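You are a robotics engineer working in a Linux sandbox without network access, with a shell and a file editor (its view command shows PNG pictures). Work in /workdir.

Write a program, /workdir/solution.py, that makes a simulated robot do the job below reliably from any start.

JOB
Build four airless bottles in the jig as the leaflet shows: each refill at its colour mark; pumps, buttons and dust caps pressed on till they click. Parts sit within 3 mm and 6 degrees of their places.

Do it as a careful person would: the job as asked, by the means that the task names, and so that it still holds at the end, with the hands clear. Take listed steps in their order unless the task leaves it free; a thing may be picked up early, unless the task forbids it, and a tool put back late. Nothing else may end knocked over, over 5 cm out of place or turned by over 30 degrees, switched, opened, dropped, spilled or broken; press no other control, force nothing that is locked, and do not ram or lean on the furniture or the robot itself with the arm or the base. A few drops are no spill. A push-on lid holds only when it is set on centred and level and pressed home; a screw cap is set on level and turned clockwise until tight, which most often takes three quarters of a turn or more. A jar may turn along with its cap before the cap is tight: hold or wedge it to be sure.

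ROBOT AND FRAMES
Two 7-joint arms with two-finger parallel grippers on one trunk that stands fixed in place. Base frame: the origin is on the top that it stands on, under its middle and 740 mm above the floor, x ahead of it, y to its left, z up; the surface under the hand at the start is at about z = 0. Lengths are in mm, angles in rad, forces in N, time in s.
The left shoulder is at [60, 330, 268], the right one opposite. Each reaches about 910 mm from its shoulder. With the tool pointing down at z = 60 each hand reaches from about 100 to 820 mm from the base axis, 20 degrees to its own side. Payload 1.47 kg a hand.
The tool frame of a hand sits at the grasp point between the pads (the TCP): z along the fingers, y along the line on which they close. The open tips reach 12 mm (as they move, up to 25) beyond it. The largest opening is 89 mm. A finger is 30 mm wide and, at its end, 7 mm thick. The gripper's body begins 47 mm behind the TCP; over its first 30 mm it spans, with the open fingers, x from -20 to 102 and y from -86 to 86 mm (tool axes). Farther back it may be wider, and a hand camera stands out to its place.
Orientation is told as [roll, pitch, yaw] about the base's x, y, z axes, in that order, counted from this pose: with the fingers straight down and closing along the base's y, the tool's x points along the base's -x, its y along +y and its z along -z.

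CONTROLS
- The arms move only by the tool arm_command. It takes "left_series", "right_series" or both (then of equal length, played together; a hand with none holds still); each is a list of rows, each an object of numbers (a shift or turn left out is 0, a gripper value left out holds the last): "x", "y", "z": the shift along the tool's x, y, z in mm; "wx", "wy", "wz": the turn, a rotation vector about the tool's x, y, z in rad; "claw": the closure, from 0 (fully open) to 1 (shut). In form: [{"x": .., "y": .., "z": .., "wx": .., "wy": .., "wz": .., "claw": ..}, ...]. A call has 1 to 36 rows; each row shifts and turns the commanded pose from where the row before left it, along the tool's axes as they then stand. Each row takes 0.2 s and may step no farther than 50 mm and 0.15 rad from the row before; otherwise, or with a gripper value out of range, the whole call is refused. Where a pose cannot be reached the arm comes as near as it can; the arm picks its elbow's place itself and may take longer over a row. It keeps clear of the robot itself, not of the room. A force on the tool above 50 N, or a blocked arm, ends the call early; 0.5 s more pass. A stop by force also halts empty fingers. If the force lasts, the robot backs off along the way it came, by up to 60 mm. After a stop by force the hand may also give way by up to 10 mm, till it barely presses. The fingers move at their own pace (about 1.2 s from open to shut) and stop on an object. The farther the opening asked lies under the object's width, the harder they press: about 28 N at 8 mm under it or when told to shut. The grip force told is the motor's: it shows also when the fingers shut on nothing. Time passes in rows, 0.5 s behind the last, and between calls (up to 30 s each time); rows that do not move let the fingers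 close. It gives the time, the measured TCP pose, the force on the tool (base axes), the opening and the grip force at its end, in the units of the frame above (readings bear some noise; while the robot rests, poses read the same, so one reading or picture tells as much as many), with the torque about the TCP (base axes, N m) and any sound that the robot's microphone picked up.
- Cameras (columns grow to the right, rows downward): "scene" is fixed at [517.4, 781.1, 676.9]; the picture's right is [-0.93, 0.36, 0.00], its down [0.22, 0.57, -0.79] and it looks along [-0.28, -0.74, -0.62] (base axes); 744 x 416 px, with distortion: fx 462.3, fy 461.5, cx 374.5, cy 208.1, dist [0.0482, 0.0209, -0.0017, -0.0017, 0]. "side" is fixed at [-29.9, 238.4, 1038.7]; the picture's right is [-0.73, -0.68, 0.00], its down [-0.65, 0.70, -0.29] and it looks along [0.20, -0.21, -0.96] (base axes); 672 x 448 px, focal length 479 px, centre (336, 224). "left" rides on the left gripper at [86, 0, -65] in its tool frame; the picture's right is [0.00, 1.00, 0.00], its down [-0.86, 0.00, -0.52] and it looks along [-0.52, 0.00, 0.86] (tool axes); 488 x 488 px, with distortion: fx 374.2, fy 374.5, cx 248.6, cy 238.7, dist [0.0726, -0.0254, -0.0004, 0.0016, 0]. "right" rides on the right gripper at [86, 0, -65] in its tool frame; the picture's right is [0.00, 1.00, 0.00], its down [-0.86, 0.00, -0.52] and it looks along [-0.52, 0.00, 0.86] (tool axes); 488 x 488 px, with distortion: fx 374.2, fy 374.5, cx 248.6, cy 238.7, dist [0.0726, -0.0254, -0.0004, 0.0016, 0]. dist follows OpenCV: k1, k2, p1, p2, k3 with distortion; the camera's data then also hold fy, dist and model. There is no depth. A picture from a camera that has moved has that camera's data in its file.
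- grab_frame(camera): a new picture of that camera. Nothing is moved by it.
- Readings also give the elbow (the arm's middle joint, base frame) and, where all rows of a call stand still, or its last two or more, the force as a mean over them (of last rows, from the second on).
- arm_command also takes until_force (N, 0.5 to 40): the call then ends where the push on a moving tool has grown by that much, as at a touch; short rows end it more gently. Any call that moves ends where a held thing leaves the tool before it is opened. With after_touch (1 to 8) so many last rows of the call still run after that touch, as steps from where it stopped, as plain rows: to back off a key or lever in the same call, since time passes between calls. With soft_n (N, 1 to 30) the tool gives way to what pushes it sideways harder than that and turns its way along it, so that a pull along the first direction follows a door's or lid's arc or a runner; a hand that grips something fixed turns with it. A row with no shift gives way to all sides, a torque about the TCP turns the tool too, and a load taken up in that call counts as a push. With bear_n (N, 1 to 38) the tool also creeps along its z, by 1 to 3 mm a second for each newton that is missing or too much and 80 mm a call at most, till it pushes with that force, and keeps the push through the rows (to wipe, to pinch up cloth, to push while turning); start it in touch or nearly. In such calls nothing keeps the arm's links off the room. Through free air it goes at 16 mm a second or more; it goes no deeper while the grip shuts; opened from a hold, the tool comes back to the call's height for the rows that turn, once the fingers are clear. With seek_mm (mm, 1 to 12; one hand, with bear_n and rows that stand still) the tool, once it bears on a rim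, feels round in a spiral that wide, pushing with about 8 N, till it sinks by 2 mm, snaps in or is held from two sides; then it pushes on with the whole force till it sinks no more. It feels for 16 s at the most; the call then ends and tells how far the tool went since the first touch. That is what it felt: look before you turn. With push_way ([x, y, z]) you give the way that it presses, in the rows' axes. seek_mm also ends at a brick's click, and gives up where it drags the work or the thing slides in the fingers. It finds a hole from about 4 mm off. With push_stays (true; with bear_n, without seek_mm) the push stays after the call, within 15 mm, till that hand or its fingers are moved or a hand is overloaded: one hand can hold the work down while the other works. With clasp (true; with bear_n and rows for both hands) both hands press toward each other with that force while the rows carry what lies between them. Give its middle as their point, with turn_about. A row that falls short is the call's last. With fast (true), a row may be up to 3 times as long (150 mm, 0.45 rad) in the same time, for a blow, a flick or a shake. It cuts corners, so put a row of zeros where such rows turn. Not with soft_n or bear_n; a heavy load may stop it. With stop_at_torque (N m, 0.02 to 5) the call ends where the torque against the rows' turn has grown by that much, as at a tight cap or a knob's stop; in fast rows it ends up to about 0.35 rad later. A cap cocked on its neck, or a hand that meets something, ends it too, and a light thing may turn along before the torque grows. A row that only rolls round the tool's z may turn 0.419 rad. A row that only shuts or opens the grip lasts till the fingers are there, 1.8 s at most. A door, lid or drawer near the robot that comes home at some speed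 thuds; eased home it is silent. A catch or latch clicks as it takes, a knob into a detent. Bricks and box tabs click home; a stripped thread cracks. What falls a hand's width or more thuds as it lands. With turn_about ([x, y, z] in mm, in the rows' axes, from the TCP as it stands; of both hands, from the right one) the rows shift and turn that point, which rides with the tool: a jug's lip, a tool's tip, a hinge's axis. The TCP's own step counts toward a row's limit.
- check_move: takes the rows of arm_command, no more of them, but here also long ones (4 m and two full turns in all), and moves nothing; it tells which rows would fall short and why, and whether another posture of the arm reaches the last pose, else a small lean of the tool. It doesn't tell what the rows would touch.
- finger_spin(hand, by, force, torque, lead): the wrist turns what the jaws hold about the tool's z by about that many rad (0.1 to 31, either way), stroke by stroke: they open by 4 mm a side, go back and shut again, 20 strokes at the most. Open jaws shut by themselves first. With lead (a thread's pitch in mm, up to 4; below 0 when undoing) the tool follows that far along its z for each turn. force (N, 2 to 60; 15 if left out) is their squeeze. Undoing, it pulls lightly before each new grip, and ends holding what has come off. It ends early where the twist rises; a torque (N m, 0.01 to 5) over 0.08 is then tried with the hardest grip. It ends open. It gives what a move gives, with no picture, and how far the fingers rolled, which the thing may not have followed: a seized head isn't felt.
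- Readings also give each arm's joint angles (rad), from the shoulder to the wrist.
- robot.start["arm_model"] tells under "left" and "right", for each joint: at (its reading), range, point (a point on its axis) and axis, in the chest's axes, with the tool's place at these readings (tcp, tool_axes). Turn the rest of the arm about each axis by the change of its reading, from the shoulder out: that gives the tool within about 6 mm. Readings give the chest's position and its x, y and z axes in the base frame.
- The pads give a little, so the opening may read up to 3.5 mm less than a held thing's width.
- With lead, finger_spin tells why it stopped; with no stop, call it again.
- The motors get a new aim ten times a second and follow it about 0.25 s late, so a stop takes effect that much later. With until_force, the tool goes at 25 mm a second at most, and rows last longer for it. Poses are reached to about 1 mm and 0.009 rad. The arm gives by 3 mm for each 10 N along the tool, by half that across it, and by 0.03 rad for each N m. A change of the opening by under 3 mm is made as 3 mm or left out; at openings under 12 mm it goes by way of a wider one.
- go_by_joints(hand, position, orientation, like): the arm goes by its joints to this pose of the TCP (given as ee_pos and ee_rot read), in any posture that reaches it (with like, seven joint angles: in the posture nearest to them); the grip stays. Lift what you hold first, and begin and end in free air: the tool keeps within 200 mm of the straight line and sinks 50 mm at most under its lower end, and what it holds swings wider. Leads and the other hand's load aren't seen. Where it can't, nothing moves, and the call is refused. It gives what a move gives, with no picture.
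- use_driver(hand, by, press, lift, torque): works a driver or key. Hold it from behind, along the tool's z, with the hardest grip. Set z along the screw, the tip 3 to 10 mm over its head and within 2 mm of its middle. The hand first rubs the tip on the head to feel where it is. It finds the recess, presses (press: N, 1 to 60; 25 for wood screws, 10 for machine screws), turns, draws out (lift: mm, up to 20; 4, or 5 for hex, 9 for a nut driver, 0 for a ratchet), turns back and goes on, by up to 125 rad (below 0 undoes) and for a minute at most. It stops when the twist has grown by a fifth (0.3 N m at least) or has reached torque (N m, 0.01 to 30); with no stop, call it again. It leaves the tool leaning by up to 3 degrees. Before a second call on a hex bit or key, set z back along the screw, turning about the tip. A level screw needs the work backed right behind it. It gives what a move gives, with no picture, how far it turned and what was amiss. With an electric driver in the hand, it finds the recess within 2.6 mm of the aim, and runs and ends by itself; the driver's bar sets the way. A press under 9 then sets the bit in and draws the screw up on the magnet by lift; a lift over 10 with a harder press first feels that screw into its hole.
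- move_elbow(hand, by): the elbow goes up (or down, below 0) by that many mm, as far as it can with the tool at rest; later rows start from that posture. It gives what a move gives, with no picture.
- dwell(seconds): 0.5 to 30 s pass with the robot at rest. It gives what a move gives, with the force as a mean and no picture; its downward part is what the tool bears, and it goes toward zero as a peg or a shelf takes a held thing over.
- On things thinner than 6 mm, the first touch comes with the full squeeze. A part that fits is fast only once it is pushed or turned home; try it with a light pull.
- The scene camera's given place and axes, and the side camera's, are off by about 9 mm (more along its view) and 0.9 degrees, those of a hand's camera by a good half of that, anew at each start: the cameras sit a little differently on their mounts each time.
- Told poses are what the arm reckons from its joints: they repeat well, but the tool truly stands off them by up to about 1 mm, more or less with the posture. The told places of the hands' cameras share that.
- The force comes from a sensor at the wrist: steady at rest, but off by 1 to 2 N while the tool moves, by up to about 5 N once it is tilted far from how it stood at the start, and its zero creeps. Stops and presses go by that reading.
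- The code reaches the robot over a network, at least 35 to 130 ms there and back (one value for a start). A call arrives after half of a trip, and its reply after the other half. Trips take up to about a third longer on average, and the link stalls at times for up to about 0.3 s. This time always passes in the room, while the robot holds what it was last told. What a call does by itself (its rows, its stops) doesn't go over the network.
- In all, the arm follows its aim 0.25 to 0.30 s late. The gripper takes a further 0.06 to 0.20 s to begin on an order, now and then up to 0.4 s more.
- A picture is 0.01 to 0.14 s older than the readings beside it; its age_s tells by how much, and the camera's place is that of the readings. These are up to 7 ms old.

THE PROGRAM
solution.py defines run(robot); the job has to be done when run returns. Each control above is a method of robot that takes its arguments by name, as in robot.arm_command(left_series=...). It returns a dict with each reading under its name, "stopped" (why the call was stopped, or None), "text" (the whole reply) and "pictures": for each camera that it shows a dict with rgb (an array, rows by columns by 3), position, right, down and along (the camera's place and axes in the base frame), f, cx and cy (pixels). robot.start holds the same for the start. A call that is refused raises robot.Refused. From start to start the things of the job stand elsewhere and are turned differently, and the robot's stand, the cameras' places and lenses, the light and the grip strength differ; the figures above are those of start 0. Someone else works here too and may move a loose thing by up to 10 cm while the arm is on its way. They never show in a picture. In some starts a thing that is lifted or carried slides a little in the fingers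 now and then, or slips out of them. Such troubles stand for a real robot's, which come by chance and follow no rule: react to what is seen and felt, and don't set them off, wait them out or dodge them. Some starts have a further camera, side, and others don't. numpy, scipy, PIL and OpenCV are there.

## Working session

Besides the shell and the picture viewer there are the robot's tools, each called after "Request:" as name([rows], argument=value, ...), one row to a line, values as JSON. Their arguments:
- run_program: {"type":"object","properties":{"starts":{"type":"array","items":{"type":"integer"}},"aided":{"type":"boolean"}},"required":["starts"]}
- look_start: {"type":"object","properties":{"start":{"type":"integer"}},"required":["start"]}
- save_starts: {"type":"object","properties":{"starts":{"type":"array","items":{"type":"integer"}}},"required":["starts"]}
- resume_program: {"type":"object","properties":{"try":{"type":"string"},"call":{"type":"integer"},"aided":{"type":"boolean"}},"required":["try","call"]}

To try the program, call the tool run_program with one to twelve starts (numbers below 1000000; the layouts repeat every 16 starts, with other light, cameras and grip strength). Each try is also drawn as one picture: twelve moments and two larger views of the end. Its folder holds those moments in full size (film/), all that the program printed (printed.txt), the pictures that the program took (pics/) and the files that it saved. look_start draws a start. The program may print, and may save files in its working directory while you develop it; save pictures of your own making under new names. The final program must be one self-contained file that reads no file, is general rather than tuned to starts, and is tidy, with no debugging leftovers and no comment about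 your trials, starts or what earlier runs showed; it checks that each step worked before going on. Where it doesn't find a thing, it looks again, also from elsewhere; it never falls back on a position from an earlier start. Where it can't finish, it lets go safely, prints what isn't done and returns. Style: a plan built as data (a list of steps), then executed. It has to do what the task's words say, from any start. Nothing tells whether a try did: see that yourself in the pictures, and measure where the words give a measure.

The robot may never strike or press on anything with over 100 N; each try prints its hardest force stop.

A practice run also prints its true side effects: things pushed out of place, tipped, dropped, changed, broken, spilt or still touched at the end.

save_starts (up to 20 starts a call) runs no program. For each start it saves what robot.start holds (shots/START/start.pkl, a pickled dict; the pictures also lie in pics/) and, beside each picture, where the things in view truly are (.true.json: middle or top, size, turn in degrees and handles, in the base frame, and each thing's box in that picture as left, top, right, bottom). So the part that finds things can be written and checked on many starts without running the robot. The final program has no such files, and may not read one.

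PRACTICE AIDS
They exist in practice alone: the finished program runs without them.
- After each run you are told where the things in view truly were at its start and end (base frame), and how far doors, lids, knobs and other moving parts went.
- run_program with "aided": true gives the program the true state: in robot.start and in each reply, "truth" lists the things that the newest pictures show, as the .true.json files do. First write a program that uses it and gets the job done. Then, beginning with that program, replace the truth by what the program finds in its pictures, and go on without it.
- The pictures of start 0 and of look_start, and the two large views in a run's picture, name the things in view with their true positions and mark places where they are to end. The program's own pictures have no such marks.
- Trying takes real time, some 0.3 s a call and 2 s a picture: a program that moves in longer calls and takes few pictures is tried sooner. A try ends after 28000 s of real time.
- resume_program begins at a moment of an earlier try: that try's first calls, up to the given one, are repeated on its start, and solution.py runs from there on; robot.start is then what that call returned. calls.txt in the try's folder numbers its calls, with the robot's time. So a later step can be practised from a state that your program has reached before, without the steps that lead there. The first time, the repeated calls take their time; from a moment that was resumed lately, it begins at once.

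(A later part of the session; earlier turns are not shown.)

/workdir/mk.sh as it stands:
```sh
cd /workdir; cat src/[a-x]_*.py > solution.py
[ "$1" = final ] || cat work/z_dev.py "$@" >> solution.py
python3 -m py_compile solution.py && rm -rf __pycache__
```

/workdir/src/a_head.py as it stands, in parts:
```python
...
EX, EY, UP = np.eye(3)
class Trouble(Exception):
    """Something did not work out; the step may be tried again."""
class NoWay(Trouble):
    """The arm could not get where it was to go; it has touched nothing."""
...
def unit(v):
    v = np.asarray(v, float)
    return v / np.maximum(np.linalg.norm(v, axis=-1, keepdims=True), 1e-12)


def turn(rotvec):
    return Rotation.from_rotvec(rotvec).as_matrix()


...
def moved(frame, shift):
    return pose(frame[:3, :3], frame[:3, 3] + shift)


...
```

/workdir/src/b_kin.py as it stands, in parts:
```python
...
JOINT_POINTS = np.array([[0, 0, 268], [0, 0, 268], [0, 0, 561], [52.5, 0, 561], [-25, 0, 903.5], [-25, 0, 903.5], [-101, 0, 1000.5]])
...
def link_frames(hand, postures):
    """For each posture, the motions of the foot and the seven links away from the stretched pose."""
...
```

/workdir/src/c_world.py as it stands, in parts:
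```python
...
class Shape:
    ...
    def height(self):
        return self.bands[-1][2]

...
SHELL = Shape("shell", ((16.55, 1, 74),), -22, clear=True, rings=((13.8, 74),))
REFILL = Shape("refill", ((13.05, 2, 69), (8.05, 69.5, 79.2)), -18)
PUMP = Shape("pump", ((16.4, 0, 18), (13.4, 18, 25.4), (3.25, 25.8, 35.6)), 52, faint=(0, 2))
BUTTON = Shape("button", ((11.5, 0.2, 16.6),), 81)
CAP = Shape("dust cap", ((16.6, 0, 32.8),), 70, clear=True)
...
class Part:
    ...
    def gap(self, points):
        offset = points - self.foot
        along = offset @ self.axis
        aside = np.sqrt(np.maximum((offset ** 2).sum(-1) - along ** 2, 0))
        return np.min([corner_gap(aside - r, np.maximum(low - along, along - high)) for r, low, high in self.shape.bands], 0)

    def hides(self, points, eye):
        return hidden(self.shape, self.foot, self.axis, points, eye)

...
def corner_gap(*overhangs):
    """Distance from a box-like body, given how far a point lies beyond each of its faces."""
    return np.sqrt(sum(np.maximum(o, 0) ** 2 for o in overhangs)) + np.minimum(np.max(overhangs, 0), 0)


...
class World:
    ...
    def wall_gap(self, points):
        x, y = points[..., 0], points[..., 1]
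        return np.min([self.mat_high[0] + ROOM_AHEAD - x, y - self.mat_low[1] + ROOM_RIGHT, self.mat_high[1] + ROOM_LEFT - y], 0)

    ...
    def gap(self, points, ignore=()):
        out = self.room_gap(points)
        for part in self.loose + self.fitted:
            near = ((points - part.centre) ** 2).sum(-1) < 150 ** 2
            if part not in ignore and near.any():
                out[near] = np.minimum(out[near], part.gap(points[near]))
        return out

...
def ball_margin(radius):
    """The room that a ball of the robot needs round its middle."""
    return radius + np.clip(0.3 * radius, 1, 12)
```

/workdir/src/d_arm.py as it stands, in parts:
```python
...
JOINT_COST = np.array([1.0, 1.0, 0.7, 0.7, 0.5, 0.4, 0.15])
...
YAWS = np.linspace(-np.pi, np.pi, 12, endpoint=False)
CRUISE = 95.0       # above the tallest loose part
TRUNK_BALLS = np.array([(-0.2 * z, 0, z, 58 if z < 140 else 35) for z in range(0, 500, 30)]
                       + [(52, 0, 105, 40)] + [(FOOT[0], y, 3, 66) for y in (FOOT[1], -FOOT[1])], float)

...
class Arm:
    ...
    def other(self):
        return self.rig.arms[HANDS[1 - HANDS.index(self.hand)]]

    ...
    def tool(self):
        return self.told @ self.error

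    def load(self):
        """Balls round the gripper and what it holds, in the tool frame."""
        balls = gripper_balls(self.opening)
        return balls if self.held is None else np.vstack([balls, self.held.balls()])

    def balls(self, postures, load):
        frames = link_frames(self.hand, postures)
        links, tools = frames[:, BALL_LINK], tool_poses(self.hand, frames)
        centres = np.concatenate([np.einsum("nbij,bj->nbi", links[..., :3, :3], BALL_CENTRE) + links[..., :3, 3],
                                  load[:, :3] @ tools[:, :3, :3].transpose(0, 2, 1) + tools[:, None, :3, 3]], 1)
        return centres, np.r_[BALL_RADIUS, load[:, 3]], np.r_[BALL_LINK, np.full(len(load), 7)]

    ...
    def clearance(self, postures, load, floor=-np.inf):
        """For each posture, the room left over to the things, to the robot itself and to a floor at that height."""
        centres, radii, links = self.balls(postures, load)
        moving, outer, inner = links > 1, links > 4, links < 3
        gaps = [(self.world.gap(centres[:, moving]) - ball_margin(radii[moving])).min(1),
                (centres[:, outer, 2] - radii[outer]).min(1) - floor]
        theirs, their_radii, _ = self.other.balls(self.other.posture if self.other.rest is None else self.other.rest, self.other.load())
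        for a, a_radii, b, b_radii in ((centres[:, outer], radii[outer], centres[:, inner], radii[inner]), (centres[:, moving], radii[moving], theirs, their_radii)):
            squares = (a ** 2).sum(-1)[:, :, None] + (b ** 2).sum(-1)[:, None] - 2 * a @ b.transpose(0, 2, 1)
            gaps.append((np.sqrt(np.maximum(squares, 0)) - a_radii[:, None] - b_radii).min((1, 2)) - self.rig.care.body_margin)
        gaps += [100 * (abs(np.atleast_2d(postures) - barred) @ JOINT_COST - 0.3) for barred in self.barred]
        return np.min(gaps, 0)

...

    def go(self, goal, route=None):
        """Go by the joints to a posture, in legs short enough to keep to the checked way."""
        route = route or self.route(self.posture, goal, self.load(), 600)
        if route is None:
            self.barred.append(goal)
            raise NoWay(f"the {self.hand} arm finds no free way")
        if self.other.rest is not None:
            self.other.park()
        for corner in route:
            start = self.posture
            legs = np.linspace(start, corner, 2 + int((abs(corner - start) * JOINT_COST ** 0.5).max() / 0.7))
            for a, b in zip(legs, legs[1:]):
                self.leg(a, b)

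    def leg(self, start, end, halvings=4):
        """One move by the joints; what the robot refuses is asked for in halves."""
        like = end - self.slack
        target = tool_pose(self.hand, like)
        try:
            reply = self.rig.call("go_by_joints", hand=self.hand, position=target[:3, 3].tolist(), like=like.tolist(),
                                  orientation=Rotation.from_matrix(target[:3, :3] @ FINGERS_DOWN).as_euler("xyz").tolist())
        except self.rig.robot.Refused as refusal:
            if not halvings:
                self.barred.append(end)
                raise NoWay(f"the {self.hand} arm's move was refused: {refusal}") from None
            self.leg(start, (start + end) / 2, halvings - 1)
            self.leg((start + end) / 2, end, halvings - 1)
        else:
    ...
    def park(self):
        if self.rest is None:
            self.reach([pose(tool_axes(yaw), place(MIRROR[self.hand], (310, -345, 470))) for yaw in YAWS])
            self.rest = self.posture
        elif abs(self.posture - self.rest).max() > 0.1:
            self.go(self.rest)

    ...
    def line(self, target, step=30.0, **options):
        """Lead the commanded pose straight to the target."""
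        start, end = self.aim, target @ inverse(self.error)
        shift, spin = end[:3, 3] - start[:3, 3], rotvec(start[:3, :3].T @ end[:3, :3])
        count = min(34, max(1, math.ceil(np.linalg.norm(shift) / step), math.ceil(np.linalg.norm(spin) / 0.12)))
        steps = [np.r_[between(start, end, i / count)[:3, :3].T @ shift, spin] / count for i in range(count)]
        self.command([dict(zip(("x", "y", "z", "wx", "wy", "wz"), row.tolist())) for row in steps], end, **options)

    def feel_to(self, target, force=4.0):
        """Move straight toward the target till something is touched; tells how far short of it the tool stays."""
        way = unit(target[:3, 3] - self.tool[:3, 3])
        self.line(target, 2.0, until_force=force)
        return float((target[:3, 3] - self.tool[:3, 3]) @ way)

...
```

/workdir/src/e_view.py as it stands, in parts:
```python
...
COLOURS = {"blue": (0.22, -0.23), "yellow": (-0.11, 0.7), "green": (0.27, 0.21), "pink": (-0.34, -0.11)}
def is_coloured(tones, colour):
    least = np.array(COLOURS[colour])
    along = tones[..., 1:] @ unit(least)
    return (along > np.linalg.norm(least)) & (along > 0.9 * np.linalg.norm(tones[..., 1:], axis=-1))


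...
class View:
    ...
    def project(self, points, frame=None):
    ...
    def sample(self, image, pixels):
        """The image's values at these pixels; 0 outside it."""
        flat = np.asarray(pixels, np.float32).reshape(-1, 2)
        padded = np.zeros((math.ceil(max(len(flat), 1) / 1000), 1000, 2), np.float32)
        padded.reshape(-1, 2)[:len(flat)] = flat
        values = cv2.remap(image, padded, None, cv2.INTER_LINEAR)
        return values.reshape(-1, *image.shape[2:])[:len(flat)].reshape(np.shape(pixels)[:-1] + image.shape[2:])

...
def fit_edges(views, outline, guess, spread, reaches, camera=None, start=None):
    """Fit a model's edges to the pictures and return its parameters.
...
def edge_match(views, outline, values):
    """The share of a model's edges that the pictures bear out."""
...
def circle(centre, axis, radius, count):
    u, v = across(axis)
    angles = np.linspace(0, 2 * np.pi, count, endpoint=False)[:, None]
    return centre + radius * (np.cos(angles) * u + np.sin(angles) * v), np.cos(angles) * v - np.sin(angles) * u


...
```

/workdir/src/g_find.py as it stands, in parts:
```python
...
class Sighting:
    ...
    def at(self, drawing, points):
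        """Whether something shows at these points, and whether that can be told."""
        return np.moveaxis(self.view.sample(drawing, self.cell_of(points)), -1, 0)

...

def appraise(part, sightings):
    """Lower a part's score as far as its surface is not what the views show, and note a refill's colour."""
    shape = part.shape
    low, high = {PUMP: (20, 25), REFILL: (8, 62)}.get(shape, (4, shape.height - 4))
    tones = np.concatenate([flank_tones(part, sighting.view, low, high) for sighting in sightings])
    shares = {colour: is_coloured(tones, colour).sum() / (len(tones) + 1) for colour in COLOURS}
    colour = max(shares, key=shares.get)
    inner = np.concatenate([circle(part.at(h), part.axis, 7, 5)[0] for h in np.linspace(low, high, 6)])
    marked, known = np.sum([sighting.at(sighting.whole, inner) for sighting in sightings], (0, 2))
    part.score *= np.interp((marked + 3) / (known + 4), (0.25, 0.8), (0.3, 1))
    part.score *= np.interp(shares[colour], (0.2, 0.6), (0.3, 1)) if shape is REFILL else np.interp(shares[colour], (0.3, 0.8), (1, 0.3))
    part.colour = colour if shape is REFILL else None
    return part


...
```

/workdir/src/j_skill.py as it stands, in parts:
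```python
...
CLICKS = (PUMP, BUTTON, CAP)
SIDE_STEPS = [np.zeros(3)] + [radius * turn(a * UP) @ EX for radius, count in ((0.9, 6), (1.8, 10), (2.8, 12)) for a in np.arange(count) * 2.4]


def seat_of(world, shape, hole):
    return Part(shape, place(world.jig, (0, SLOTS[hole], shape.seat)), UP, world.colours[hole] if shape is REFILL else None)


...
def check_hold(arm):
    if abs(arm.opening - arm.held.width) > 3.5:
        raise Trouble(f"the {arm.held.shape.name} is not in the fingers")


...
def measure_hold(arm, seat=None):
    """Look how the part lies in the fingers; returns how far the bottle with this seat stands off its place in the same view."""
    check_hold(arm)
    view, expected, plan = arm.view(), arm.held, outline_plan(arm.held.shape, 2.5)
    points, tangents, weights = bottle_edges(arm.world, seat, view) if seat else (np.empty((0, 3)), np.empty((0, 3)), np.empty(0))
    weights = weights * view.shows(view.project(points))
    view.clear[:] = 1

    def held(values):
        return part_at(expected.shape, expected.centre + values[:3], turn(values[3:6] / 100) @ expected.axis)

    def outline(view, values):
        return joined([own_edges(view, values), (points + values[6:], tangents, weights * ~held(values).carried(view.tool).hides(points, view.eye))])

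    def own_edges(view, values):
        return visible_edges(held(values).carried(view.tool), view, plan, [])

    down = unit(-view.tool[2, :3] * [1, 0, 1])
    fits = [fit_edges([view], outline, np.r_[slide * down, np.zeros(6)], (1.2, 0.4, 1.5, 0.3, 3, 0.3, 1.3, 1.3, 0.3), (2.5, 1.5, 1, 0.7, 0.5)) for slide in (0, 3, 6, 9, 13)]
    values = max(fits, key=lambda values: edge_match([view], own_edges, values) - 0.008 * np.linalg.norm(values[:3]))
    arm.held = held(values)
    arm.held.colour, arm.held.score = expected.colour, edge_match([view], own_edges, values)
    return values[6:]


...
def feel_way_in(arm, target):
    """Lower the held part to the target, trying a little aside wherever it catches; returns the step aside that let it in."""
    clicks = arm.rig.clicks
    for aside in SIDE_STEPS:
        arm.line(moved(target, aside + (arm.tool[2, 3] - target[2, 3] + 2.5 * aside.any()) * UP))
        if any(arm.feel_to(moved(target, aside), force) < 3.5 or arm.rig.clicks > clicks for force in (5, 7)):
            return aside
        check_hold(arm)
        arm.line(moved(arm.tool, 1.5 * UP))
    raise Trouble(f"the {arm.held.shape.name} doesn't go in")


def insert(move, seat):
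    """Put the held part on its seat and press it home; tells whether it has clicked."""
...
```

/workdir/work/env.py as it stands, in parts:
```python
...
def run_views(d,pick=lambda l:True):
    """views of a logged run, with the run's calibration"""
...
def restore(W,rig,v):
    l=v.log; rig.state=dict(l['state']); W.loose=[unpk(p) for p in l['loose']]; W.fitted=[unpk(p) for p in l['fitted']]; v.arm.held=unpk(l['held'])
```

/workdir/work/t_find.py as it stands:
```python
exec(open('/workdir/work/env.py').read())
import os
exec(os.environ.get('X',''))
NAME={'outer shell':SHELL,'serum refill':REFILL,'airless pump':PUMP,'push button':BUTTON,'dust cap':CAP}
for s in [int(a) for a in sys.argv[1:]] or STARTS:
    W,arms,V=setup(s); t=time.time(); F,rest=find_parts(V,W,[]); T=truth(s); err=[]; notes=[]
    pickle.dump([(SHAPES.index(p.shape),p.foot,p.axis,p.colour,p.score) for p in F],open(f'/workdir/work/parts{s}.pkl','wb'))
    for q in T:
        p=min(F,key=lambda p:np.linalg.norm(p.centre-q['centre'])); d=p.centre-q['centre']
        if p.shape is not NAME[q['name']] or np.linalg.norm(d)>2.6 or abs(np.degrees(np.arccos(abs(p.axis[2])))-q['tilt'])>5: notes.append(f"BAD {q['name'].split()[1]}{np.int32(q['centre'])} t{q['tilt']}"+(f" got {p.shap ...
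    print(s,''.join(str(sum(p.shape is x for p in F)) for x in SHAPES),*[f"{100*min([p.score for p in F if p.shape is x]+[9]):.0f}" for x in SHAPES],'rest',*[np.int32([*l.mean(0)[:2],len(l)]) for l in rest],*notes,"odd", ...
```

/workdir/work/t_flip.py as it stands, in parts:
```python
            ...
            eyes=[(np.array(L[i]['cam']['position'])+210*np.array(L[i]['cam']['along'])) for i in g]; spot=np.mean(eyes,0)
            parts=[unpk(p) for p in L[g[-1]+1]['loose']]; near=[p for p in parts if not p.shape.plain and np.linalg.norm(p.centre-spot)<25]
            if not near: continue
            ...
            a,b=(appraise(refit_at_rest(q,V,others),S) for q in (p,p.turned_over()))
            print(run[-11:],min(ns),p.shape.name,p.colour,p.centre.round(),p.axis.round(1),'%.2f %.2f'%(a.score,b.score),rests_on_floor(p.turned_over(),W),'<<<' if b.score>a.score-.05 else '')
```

```bash
cd /workdir && python3 - <<'EOF'
def sub(f,a,b):
    s=open(f).read(); assert s.count(a)==1,(f,a,s.count(a)); open(f,'w').write(s.replace(a,b))
sub('src/g_find.py','''def appraise(part, sightings):''','''def white_of_neck(refill, sightings):
    """The share of a refill's neck that shows as neither coloured nor bare ground."""
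    points = np.concatenate([circle(refill.at(height), refill.axis, 4, 5)[0] for height in (74, 76, 78)])
    white, seen = 1, 2
    for sighting in sightings:
        view = sighting.view
        shown = points[~refill.hides(points + 13 * unit(view.eye - points), view.eye)]
        if len(shown):
            marked, known = sighting.at(sighting.whole, shown)
            tones = view.sample(view.tones, view.project(shown))
            white, seen = white + marked @ ~np.any([is_coloured(tones, colour) for colour in COLOURS], 0), seen + known.sum()
    return white / seen


def appraise(part, sightings):''')
sub('src/g_find.py','''    part.score *= np.interp(shares[colour], (0.2, 0.6), (0.3, 1)) if shape is REFILL else np.interp(shares[colour], (0.3, 0.8), (1, 0.3))
    part.colour = colour if shape is REFILL else None
    return part
''','''    if shape is REFILL:
        part.score *= np.interp(shares[colour], (0.2, 0.6), (0.3, 1)) * np.interp(white_of_neck(part, sightings), (0.15, 0.55), (0.7, 1))
        part.colour = colour
    else:
        part.score *= np.interp(shares[colour], (0.3, 0.8), (1, 0.3))
    return part
''')
s=open('work/t_flip.py').read()
s=s.replace("'%.2f %.2f'%(a.score,b.score)","'%.2f %.2f'%(a.score,b.score),np.round([white_of_neck(x,S) for x in (a,b)],2)")
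s=s.replace("not p.shape.plain and","p.shape is REFILL and")
open('work/t_flip.py','w').write(s)
EOF
(python3 work/t_flip.py 030 027 024 > work/o1.txt 2>&1 &) ; python3 work/t_flip.py 029 026 025 023 > work/o2.txt 2>&1; sleep 20; cat work/o1.txt work/o2.txt | cut -c1-120
```

```text
030_start36 292 refill green [266. 417.  23.] [-0.8  0.5  0. ] 0.49 0.82 [0.03 0.82] True <<<
030_start36 339 refill green [310. 493.  59.] [-0.  0.  1.] 0.57 0.86 [0.3 0.5] True <<<
030_start36 476 refill green [309. 493.  50.] [0. 0. 1.] 0.42 0.58 [0.32 0.5 ] False <<<
030_start36 631 refill green [411. 266.  53.] [-0.  0.  1.] 0.38 0.59 [0.02 0.5 ] True <<<
030_start36 693 refill green [411. 267.  50.] [0. 0. 1.] 0.38 0.59 [0.03 0.5 ] False <<<
030_start37 108 refill yellow [554. 358.  13.] [ 1. -0.  0.] 0.48 0.41 [0.29 0.14] True 
030_start37 243 refill yellow [443. 461.  23.] [-0.5  0.9  0. ] 0.82 0.51 [0.82 0.05] True 
030_start37 267 refill yellow [313. 460.  51.] [0. 0. 1.] 0.65 0.62 [0.98 0.5 ] False <<<
030_start77 96 refill green [ 99. 413.  13.] [-1.  -0.1  0. ] 0.69 0.42 [0.5  0.03] True 
030_start77 320 refill green [280. 543.  23.] [-1. -0.  0.] 0.74 0.48 [0.85 0.09] True 
030_start77 345 refill green [392. 543.  49.] [-0.  0.  1.] 0.87 0.77 [0.98 0.5 ] False 
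027_start29 93 refill green [ 98. 413.  13.] [-1.  -0.1  0. ] 0.68 0.44 [0.5  0.02] True 
027_start32 90 refill green [140. 420.  13.] [-1.  0.  0.] 0.71 0.63 [0.5  0.86] True 
027_start32 247 refill green [374. 313.  23.] [ 0.5 -0.9 -0. ] 0.76 0.44 [0.8  0.07] True 
027_start32 273 refill green [441. 364.  50.] [0. 0. 1.] 0.91 0.79 [0.98 0.5 ] False 
027_start45 90 refill green [ 98. 412.  13.] [-1.  -0.1  0. ] 0.61 0.37 [0.5  0.03] True 
027_start45 244 refill green [199. 545.  23.] [-1. -0. -0.] 0.80 0.48 [0.9  0.06] True 
027_start45 324 refill green [592. 765.  13.] [-0.5  0.9  0. ] 0.76 0.55 [0.91 0.3 ] True 
027_start45 373 refill green [390. 542.  50.] [-0.  0.  1.] 0.89 0.77 [0.98 0.5 ] False 
024_start16 92 refill green [140. 421.  13.] [-1.  0.  0.] 0.68 0.65 [0.5  0.68] True <<<
024_start16 258 refill green [379. 313.  23.] [ 1. -0.  0.] 0.72 0.43 [0.82 0.06] True 
024_start16 283 refill green [442. 366.  50.] [0. 0. 1.] 0.86 0.74 [0.98 0.5 ] False 
024_start24 310 refill yellow [407. 393.  23.] [-0.3  1.   0. ] 0.79 0.52 [0.73 0.23] True 
024_start24 381 refill yellow [359. 171.  50.] [ 0. -0.  1.] 0.84 0.74 [0.98 0.5 ] False 
024_start24 474 refill green [192. 331.  23.] [ 0.5 -0.8  0. ] 0.83 0.53 [0.81 0.05] True 
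024_start24 546 refill green [391. 187.  50.] [-0. -0.  1.] 0.90 0.77 [0.97 0.5 ] False 
029_start29 96 refill green [ 99. 414.  13.] [-1.  -0.1  0. ] 0.69 0.45 [0.5  0.03] True 
029_start29 340 refill green [278. 545.  24.] [-1. -0. -0.] 0.68 0.43 [0.85 0.06] True 
029_start29 365 refill green [391. 545.  51.] [-0.  0.  1.] 0.75 0.69 [0.98 0.5 ] False 
029_start34 94 refill green [164. 262.  40.] [0. 0. 1.] 0.70 0.58 [0.97 0.5 ] False 
029_start45 97 refill green [ 98. 412.  13.] [-1.  -0.1  0. ] 0.65 0.39 [0.5  0.03] True 
029_start45 270 refill green [280. 543.  23.] [-1.  0.  0.] 0.77 0.50 [0.87 0.08] True 
029_start45 295 refill green [278. 542.  50.] [ 0. -0.  1.] 0.79 0.70 [0.98 0.5 ] False 
029_start61 91 refill green [ 99. 412.  13.] [-1.  -0.1  0. ] 0.62 0.37 [0.5  0.03] True 
029_start61 274 refill green [198. 543.  23.] [-1.  0.  0.] 0.72 0.45 [0.92 0.1 ] True 
029_start61 298 refill green [392. 543.  50.] [0. 0. 1.] 0.79 0.69 [0.98 0.5 ] False 
026_start22 91 refill yellow [569. 164.  13.] [ 1. -0.  0.] 0.59 0.52 [0.5  0.35] True 
026_start22 222 refill yellow [424.  54.  23.] [-0.5 -0.9 -0. ] 0.76 0.48 [0.82 0.1 ] True 
026_start22 249 refill yellow [360. 182.  50.] [0. 0. 1.] 0.81 0.71 [0.98 0.5 ] False 
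026_start29 92 refill green [ 98. 413.  13.] [-1.  -0.1  0. ] 0.70 0.47 [0.5  0.02] True 
/025_start5 97 refill yellow [554. 357.  13.] [ 1. -0.  0.] 0.55 0.52 [0.33 0.34] True <<<
/025_start5 271 refill yellow [576. 455.  13.] [0.8 0.6 0. ] 0.81 0.49 [0.79 0.11] True 
/025_start5 325 refill yellow [376. 493.  50.] [-0. -0.  1.] 0.89 0.77 [0.98 0.5 ] False 
/023_start5 112 refill yellow [554. 358.  13.] [ 1. -0.  0.] 0.45 0.41 [0.16 0.11] True <<<
/023_start5 289 refill yellow [555. 358.  13.] [ 1. -0.  0.] 0.82 0.53 [0.62 0.2 ] True 
/023_start5 407 refill yellow [553. 358.  18.] [ 1.  -0.  -0.2] 0.45 0.29 [0.6  0.08] True 
/023_start5 492 refill yellow [545. 359.  16.] [-1.  0.  0.] 0.32 0.47 [0.15 0.67] True <<<
/023_start9 456 refill pink [360. 348.  50.] [0. 0. 1.] 0.88 0.75 [0.98 0.5 ] False 
/023_start9 665 refill pink [359. 348.  50.] [0. 0. 1.] 0.85 0.73 [0.98 0.5 ] False 
/023_start9 911 refill pink [424. 380.  50.] [0. 0. 1.] 0.84 0.72 [0.98 0.5 ] False 
/023_start9 1117 refill pink [360. 349.  50.] [0. 0. 1.] 0.91 0.78 [0.98 0.5 ] False 
/023_start9 1358 refill pink [360. 350.  50.] [0. 0. 1.] 0.75 0.66 [0.98 0.5 ] False 
```

```bash
cd /workdir && python3 - <<'EOF'
def sub(f,a,b):
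    s=open(f).read(); assert s.count(a)==1,(f,a,s.count(a)); open(f,'w').write(s.replace(a,b))
sub('src/d_arm.py','''        """For each posture, the room left over to the things, to the robot itself and to a floor at that height."""
        centres, radii, links = self.balls(postures, load)
        moving, outer, inner = links > 1, links > 4, links < 3
        gaps = [(self.world.gap(centres[:, moving]) - ball_margin(radii[moving])).min(1),
                (centres[:, outer, 2] - radii[outer]).min(1) - floor]
''','''        """For each posture, the room left over to the things, to the robot itself, to the space over it and to a floor at that height."""
        centres, radii, links = self.balls(postures, load)
        moving, outer, inner = links > 1, links > 4, links < 3
        wrist = place_each(link_frames(self.hand, postures)[:, 5], JOINT_POINTS[4])
        gaps = [(self.world.gap(centres[:, moving]) - ball_margin(radii[moving])).min(1),
                (centres[:, outer, 2] - radii[outer]).min(1) - floor,
                corner_gap(wrist[:, 0] - OVERHEAD[0], OVERHEAD[1] - wrist[:, 2])]
'''.replace('''        wrist = place_each(link_frames(self.hand, postures)[:, 5], JOINT_POINTS[4])
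''','''        wrist = (centres[:, links == 5][:, -1] + 2 * centres[:, links == 6][:, 0]) / 3
'''))
sub('src/d_arm.py','''CRUISE = 95.0       # above the tallest loose part
''','''CRUISE = 95.0       # above the tallest loose part
OVERHEAD = (185.0, 600.0)       # the wrists keep out of the space behind this x and above this z
''')
sub('src/d_arm.py','''    def go(self, goal, route=None):
        """Go by the joints to a posture, in legs short enough to keep to the checked way."""
        route = route or self.route(self.posture, goal, self.load(), 600)
        if route is None:
            self.barred.append(goal)
            raise NoWay(f"the {self.hand} arm finds no free way")
        if self.other.rest is not None:
            self.other.park()
        for corner in route:
            start = self.posture
            legs = np.linspace(start, corner, 2 + int((abs(corner - start) * JOINT_COST ** 0.5).max() / 0.7))
            for a, b in zip(legs, legs[1:]):
                self.leg(a, b)
''','''    def go(self, goal, route=None):
        """Go by the joints to a posture; where the arm leaves the checked way, a new one is sought."""
        for _ in range(3):
            route = route or self.route(self.posture, goal, self.load(), 600)
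            if route is None:
                break
            if self.other.rest is not None:
                self.other.park()
            if all(self.keep_to(corner) for corner in route):
                return
            route = None
        self.barred.append(goal)
        raise NoWay(f"the {self.hand} arm finds no free way")

    def keep_to(self, corner):
        """Go straight by the joints to a posture, in legs that are shorter near a wall; tells whether the arm kept to them."""
        way = np.linspace(self.posture, corner, 12)
        centres, radii, links = self.balls(way, self.load())
        longest = 0.7 if (self.world.wall_gap(centres) - radii)[:, links > 2].min() > 60 else 0.35
        legs = np.linspace(way[0], corner, 2 + int((abs(corner - way[0]) * JOINT_COST ** 0.5).max() / longest))
        for start, end in zip(legs, legs[1:]):
            self.leg(start, end)
            planned, reached = self.balls([end, self.posture], self.load())[0]
            if np.linalg.norm(planned - reached, axis=1).max() > 45:
                return False
        return True
''')
sub('src/j_skill.py','''    fits = [fit_edges([view], outline, np.r_[slide * down, np.zeros(6)], (1.2, 0.4, 1.5, 0.3, 3, 0.3, 1.3, 1.3, 0.3), (2.5, 1.5, 1, 0.7, 0.5)) for slide in (0, 3, 6, 9, 13)]
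    values = max(fits, key=lambda values: edge_match([view], own_edges, values) - 0.008 * np.linalg.norm(values[:3]))
''','''    still, *slid = (fit_edges([view], outline, np.r_[slide * down, np.zeros(6)], (*play, 0.3, 3, 0.3, 1.3, 1.3, 0.3), (2.5, 1.5, 1, 0.7, 0.5))
                    for slide, play in [(0, (1.2, 0.4, 0.1))] + [(slide, (1.2, 0.4, 1.5)) for slide in (0, 3, 6, 9, 13)])
    values = max([still] + [values for values in slid if values[:3] @ down > -0.7],
                 key=lambda values: edge_match([view], own_edges, values) - 0.008 * np.linalg.norm(values[:3]))
''')
sub('src/j_skill.py','''    """Lower the held part to the target, trying a little aside wherever it catches; returns the step aside that let it in."""
    clicks = arm.rig.clicks
    for aside in SIDE_STEPS:
        arm.line(moved(target, aside + (arm.tool[2, 3] - target[2, 3] + 2.5 * aside.any()) * UP))
        if any(arm.feel_to(moved(target, aside), force) < 3.5 or arm.rig.clicks > clicks for force in (5, 7)):
            return aside
        check_hold(arm)
        arm.line(moved(arm.tool, 1.5 * UP))
    raise Trouble(f"the {arm.held.shape.name} doesn't go in")
''','''    """Lower the held part to the target, trying a little aside wherever it catches; returns the step aside that let it in."""
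    clicks, shape = arm.rig.clicks, arm.held.shape
    for count, aside in enumerate(SIDE_STEPS):
        near_enough = NEARLY_HOME[shape] + 2.5 * (count > 6 and not aside.any())
        arm.line(moved(target, aside + (arm.tool[2, 3] - target[2, 3] + 2.5 * (count > 0)) * UP))
        if any(arm.feel_to(moved(target, aside), force) < near_enough or arm.rig.clicks > clicks for force in (5, 7)):
            return aside
        check_hold(arm)
        arm.line(moved(arm.tool, 1.5 * UP))
    raise Trouble(f"the {shape.name} doesn't go in")
''')
sub('src/j_skill.py','''SIDE_STEPS = [np.zeros(3)] + [radius * turn(a * UP) @ EX for radius, count in ((0.9, 6), (1.8, 10), (2.8, 12)) for a in np.arange(count) * 2.4]
''','''NEARLY_HOME = {SHELL: 5.0, REFILL: 5.0, PUMP: 6.0, BUTTON: 3.5, CAP: 4.3}       # a part that stops nearer to its aim has not caught on an edge
SIDE_STEPS = [radius * turn(a * UP) @ EX for radius, count in ((0, 1), (0.9, 6), (1.8, 10), (2.8, 12), (0, 1)) for a in np.arange(count) * 2.4]
''')
EOF
cat > work/t_hold.py <<'EOF'
import sys; sys.path.insert(0,'work')
from env import *
for run in sys.argv[1:]:
    W,rig,V=run_views(run,lambda l:'measure_hold' in l['stack'] and 'aim' in l['stack'])
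    out=[]
    for v in V:
        restore(W,rig,v); arm=v.arm; exp=arm.held; arm.view=lambda:v
        seat=min((seat_of(W,exp.shape,h) for h in range(4)),key=lambda s:np.linalg.norm((s.foot-arm.tool[:3,3])[:2]))
        measure_hold(arm,seat); d=arm.held.centre-exp.centre
        out.append(f"{exp.shape.name[0]}{d[0]:+.1f},{d[2]:+.1f}")
    print(run,' '.join(out))
EOF
python3 work/t_hold.py 030_start77 030_start36 029_start33 025_start5 026_start22; cat work/par.sh; sed -n 1,40p work/t_plan.py
```

```text
030_start77 s-0.4,-0.0 s-0.4,-0.0 s-0.1,+0.0 s+0.3,-0.6 r-0.5,-0.0 r-0.5,-0.0 r-0.4,-0.0 r-0.1,-0.5 p-0.4,-0.0 p+0.2,-0.7 p-0.3,-0.0 p-0.3,-0.0 p-0.5,-0.0 p-0.5,-0.0 p-0.5,-0.0 p-0.4,-0.0 p-0.3,-0.0 p-0.4,-0.0
030_start36 s+0.0,+0.0 s-0.1,+0.0 s-1.0,+3.4 s-0.0,+0.0 s-0.3,+12.2 s-0.0,+0.0 r-0.1,+1.2 r-0.3,+0.6 r-0.5,-0.0 r-0.5,-0.0 r-0.3,+0.6 r-0.0,+0.0 p+0.4,-0.3 p-0.0,-0.3 p+0.1,-0.6 p-0.3,-0.0 p+0.0,+0.0 p-0.2,+0.0 p-0.4,-0.0
029_start33 s+0.1,+0.0 s-0.1,+0.0 s-0.1,+0.0 s-0.4,+0.0 r-0.8,+0.8 r+0.6,+4.0 r-0.1,+0.1 r-1.2,+1.0 r-0.0,+0.0 r-0.9,+0.8 r-0.0,+0.0 p-0.4,+0.0 p+0.2,-0.0 p-0.0,+0.2 p+0.2,+0.1 b-0.4,+0.3 b-0.5,+0.5 b-0.1,+0.4 b-0.0,+0.0 b-0.7,-0.4 b-0.2,+0.2 d-0.9,+0.7 d-0.0,-0.0 d-1.2,+1.0 d-0.0,+0.0 d-0.9,-0.0 d-0.6,+0.7
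025_start5 s-0.2,+0.0 s-0.4,+0.0 s-0.3,+0.0 s-0.4,-0.0 r-1.2,+0.6 r-0.1,+0.0 r-0.1,+0.0 r+0.2,+0.0 r-0.1,+0.3 p+0.4,-0.5 p+0.4,-0.3 p+0.6,-0.4 p+0.1,+0.1 b+0.4,+0.5 b+0.0,+0.6 b+0.0,+0.0 b+1.0,+0.0 b+0.5,+0.4 d-0.5,-0.0 d-0.0,-0.0 d-0.2,+0.7 d-0.3,+0.7 d-1.1,-0.0
026_start22 s-0.7,-0.2 s+0.1,-0.5 s+0.9,-0.2 s+0.5,+13.1 s-0.2,+2.3 s-0.0,-0.0 r+0.3,+0.1 r+0.7,+0.0 r+0.4,+0.5 p+0.8,+0.0 p+0.5,-0.0 p+0.6,+0.2 p+0.2,-0.0 p+0.6,-0.5 p+0.5,-0.8 b-0.0,+0.3 b+0.1,-0.1 b-0.3,-0.0 b+0.6,+0.5 b+1.0,+0.3 d-0.1,+1.1 d-1.1,+0.9 d-0.1,+0.1 d-0.5,+0.9 d-1.0,+1.0 d-0.3,+0.2
export OMP_NUM_THREADS=1 OPENBLAS_NUM_THREADS=1
p=$1; shift; a=(); b=(); i=0; for s in "$@"; do if [ $((i%2)) = 0 ]; then a+=($s); else b+=($s); fi; i=$((i+1)); done
python3 $p ${a[@]} > /tmp/a.txt 2>&1 & python3 $p ${b[@]} > /tmp/b.txt 2>&1; wait
cat /tmp/a.txt /tmp/b.txt | sed 's/np.float64//g' | grep -v -e leaflet -e '^$' | cut -c1-260
exec(open('/workdir/work/env.py').read())
import os,copy
class Sim:
    class Refused(Exception): pass
    def __init__(s,st): s.start=st
    def go_by_joints(s,hand,position,orientation,like): return {hand+'_joint angles':like,hand+'_ee_pos':position,hand+'_ee_rot':orientation,'stopped':None}
D=lambda p:f"{p.shape.name}{np.int32(p.centre)}{'' if p.upright else p.axis.round(1)}"
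def make(s):
    d,m,order=pickle.load(open(f'/workdir/work/cache{s}.pkl','rb')); W=World(*d); W.colours=order
    W.loose=[unpk(p) for p in pickle.load(open(f'/workdir/work/parts{s}.pkl','rb'))]
    st=pickle.load(open(f'/workdir/shots/{s}/start.pkl','rb')); rig=Rig(Sim(st),W)
    for a in rig.arms.values(): a.park()
    return W,rig
def bring(rig,seat,notes,only=None):
    W=rig.world
    for k in range(5):
        t=time.time()
        try: m=choose_move(rig,seat) if only is None else next_move(rig,[only],seat)
        except Trouble as e: notes.append(f'FAIL {e} '+' '.join(D(p) for p in ([only] if only else W.loose) if p.shape is seat.shape and p.colour==seat.colour)); return
        m,final=m; a=m.arm; q=np.array([m.above_pick,m.above_goal]); flag=''
        try:
            a.go(m.above_pick); rig.state[a.hand+'_grip_width']=2*m.part.shape.radius; a.held=m.part.carried(inverse(m.part.frame@m.at_pick)); W.loose.remove(m.part); a.go(m.above_goal)
        except NoWay as e: flag=' NOROUTE '+str(a.held is not None)
        a.held=None
        if m.part in W.loose: W.loose.remove(m.part)
        if not final or flag or time.time()-t>12 or m.at_pick[2,2]>-.95: notes.append(f"{a.hand[0]} {D(m.part)} {'seat' if final else ('up%.0f'%np.degrees(angle(m.goal.axis,UP))) if m.goal.axis[2]>.5 else 'lay'} p{np.degrees(angle(m.at_pick[:3,2],-UP)):.0f} o{m.opening-2*m.part.shape.radius:.0f} {time.time()-t:.0f}s{flag}")
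        if final: W.fitted.append(seat); return
        m.goal=part_at(m.goal.shape,np.r_[m.goal.centre[:2],10+(m.goal.shape.height/2 if m.goal.axis[2]>.5 else m.goal.shape.radius)],UP if m.goal.axis[2]>.5 else m.goal.axis); m.goal.colour=m.part.colour; m.goal.score=.8; W.loose.append(m.goal); only=only and m.goal
    notes.append('FAIL loops')
if __name__=='__main__' and len(sys.argv)>1 and sys.argv[1].isdigit():
  for s in map(int,sys.argv[1:]):
    W,rig=make(s); notes=[]
    for p in W.loose:
        if s==9 and p.shape is SHELL and not p.upright: p.foot,p.axis=p.at(74),-p.axis
    for shape in SHAPES:
        for hole in range(4): bring(rig,seat_of(W,shape,hole),notes)
    for n in notes: print(s,n)
```

```bash
cd /workdir && python3 - <<'EOF'
def sub(f,a,b):
    s=open(f).read(); assert s.count(a)==1,(f,a,s.count(a)); open(f,'w').write(s.replace(a,b))
sub('src/j_skill.py','''    """Lower the held part to the target, trying a little aside wherever it catches; returns the step aside that let it in."""''',
'''    """Lower the held part to the target, trying a little aside wherever it catches; returns the step aside that let it in.

    The last try is in the middle again, and more lenient: what stops a part all round is its seat.
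    """''')
sub('src/j_skill.py','2.5 * (count > 6 and not aside.any())','2.5 * (count == len(SIDE_STEPS) - 1)')
EOF
time bash work/par.sh work/t_find.py 0 1 2 3 4 5 6 7 8 9 10 11 12 13 15 | cut -c1-150 | tail -40
```

```text
0 44444 66 78 72 82 73 rest odd dus[ 528 -157][1. 0. 0.]
2 44444 74 81 73 80 71 rest odd
4 44444 71 76 73 80 83 rest [ 557 -497   40] odd but[ 527 -125][ 1.  -0.2 -0. ]
6 44444 68 79 73 83 78 rest [517 140  45] odd
8 44444 79 78 76 79 68 rest [306  -4  71] odd dus[106 -48][-1. -0. -0.]
10 44444 75 78 73 85 80 rest [ 526 -218   61] odd but[ 176 -365][-0.5 -0.   0.9]
12 44444 64 77 77 87 79 rest odd
15 44444 76 80 75 69 71 rest [133  16  83] [183  -3  49] odd
1 44444 62 79 71 84 67 rest odd
3 44444 67 79 72 85 61 rest odd dus[ 540 -195][ 1.  -0.1  0. ]
5 44444 63 82 74 83 67 rest odd dus[ 538 -155][ 1.  -0.2 -0. ] dus[ 164 -127][-1.  0. -0.]
7 44444 70 70 75 81 76 rest [250  23  28] odd but[ 531 -309][1. 0. 0.]
9 44444 63 82 73 82 74 rest odd dus[167  50][-0.3 -0.1  0.9] she[132 232][-1.  -0.2 -0. ]
11 44444 66 81 75 85 70 rest [196 240  58] [349  59  39] odd dus[ 161 -283][-1. -0. -0.] dus[ 533 -288][ 1. -0.  0.]
13 44444 74 74 73 71 70 rest [300  76  34] [ 446 -230   57] odd dus[ 495 -230][ 1.  -0.1  0. ]
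real	1m59.372s
user	3m49.228s
sys	0m1.758s
```

```bash
cd /workdir && time timeout 570 bash work/par.sh work/t_plan.py 13 0 5 8 9 10 11 15 | cut -c1-110
```

```text
13 l refill[ 97 412  13][-1.  -0.1  0. ] lay p120 o9 39s
13 l refill[358 350  23][-0.5  0.9  0. ] up0 p54 o18 1s
13 r dust cap[ 495 -230   16][ 1.  -0.1  0. ] up23 p69 o18 3s
5 l refill[555 358  13][ 1. -0.  0.] lay p90 o9 5s
5 l refill[440 461  23][ 0.5 -0.9  0. ] up0 p54 o18 1s
5 l dust cap[ 164 -127   16][-1.  0. -0.] up0 p54 o18 1s
5 r dust cap[ 538 -155   16][ 1.  -0.2 -0. ] up0 p60 o18 2s
9 r shell[132 232  16][1.  0.2 0. ] up0 p60 o18 2s
11 r dust cap[ 533 -288   16][ 1. -0.  0.] up0 p60 o18 9s
11 l dust cap[ 161 -283   16][-1. -0. -0.] lay p90 o9 11s
11 l dust cap[ 392 -166   26][-1. -0.  0.] up0 p54 o18 1s
0 l refill[138 419  13][-1.  0.  0.] lay p90 o18 5s
0 l refill[441 364  23][-0.5  0.9  0. ] up0 p54 o18 1s
0 r pump[ 174 -269   23][-0.4  0.   0.9] seat p23 o18 11s
0 r dust cap[ 528 -157   16][1. 0. 0.] up0 p60 o18 1s
8 r dust cap[106 -48  16][-1. -0. -0.] lay p90 o9 3s
8 r dust cap[ 343 -213   26][ 0.5 -0.9  0. ] up0 p54 o18 1s
10 r button[ 176 -365   12][-0.5 -0.   0.9] up0 p60 o18 31s
real	2m27.535s
user	4m38.870s
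sys	0m1.188s
```

```bash
cd /workdir && bash mk.sh && cp -r src snap/src_c7a && echo ok
```

```text
ok
```

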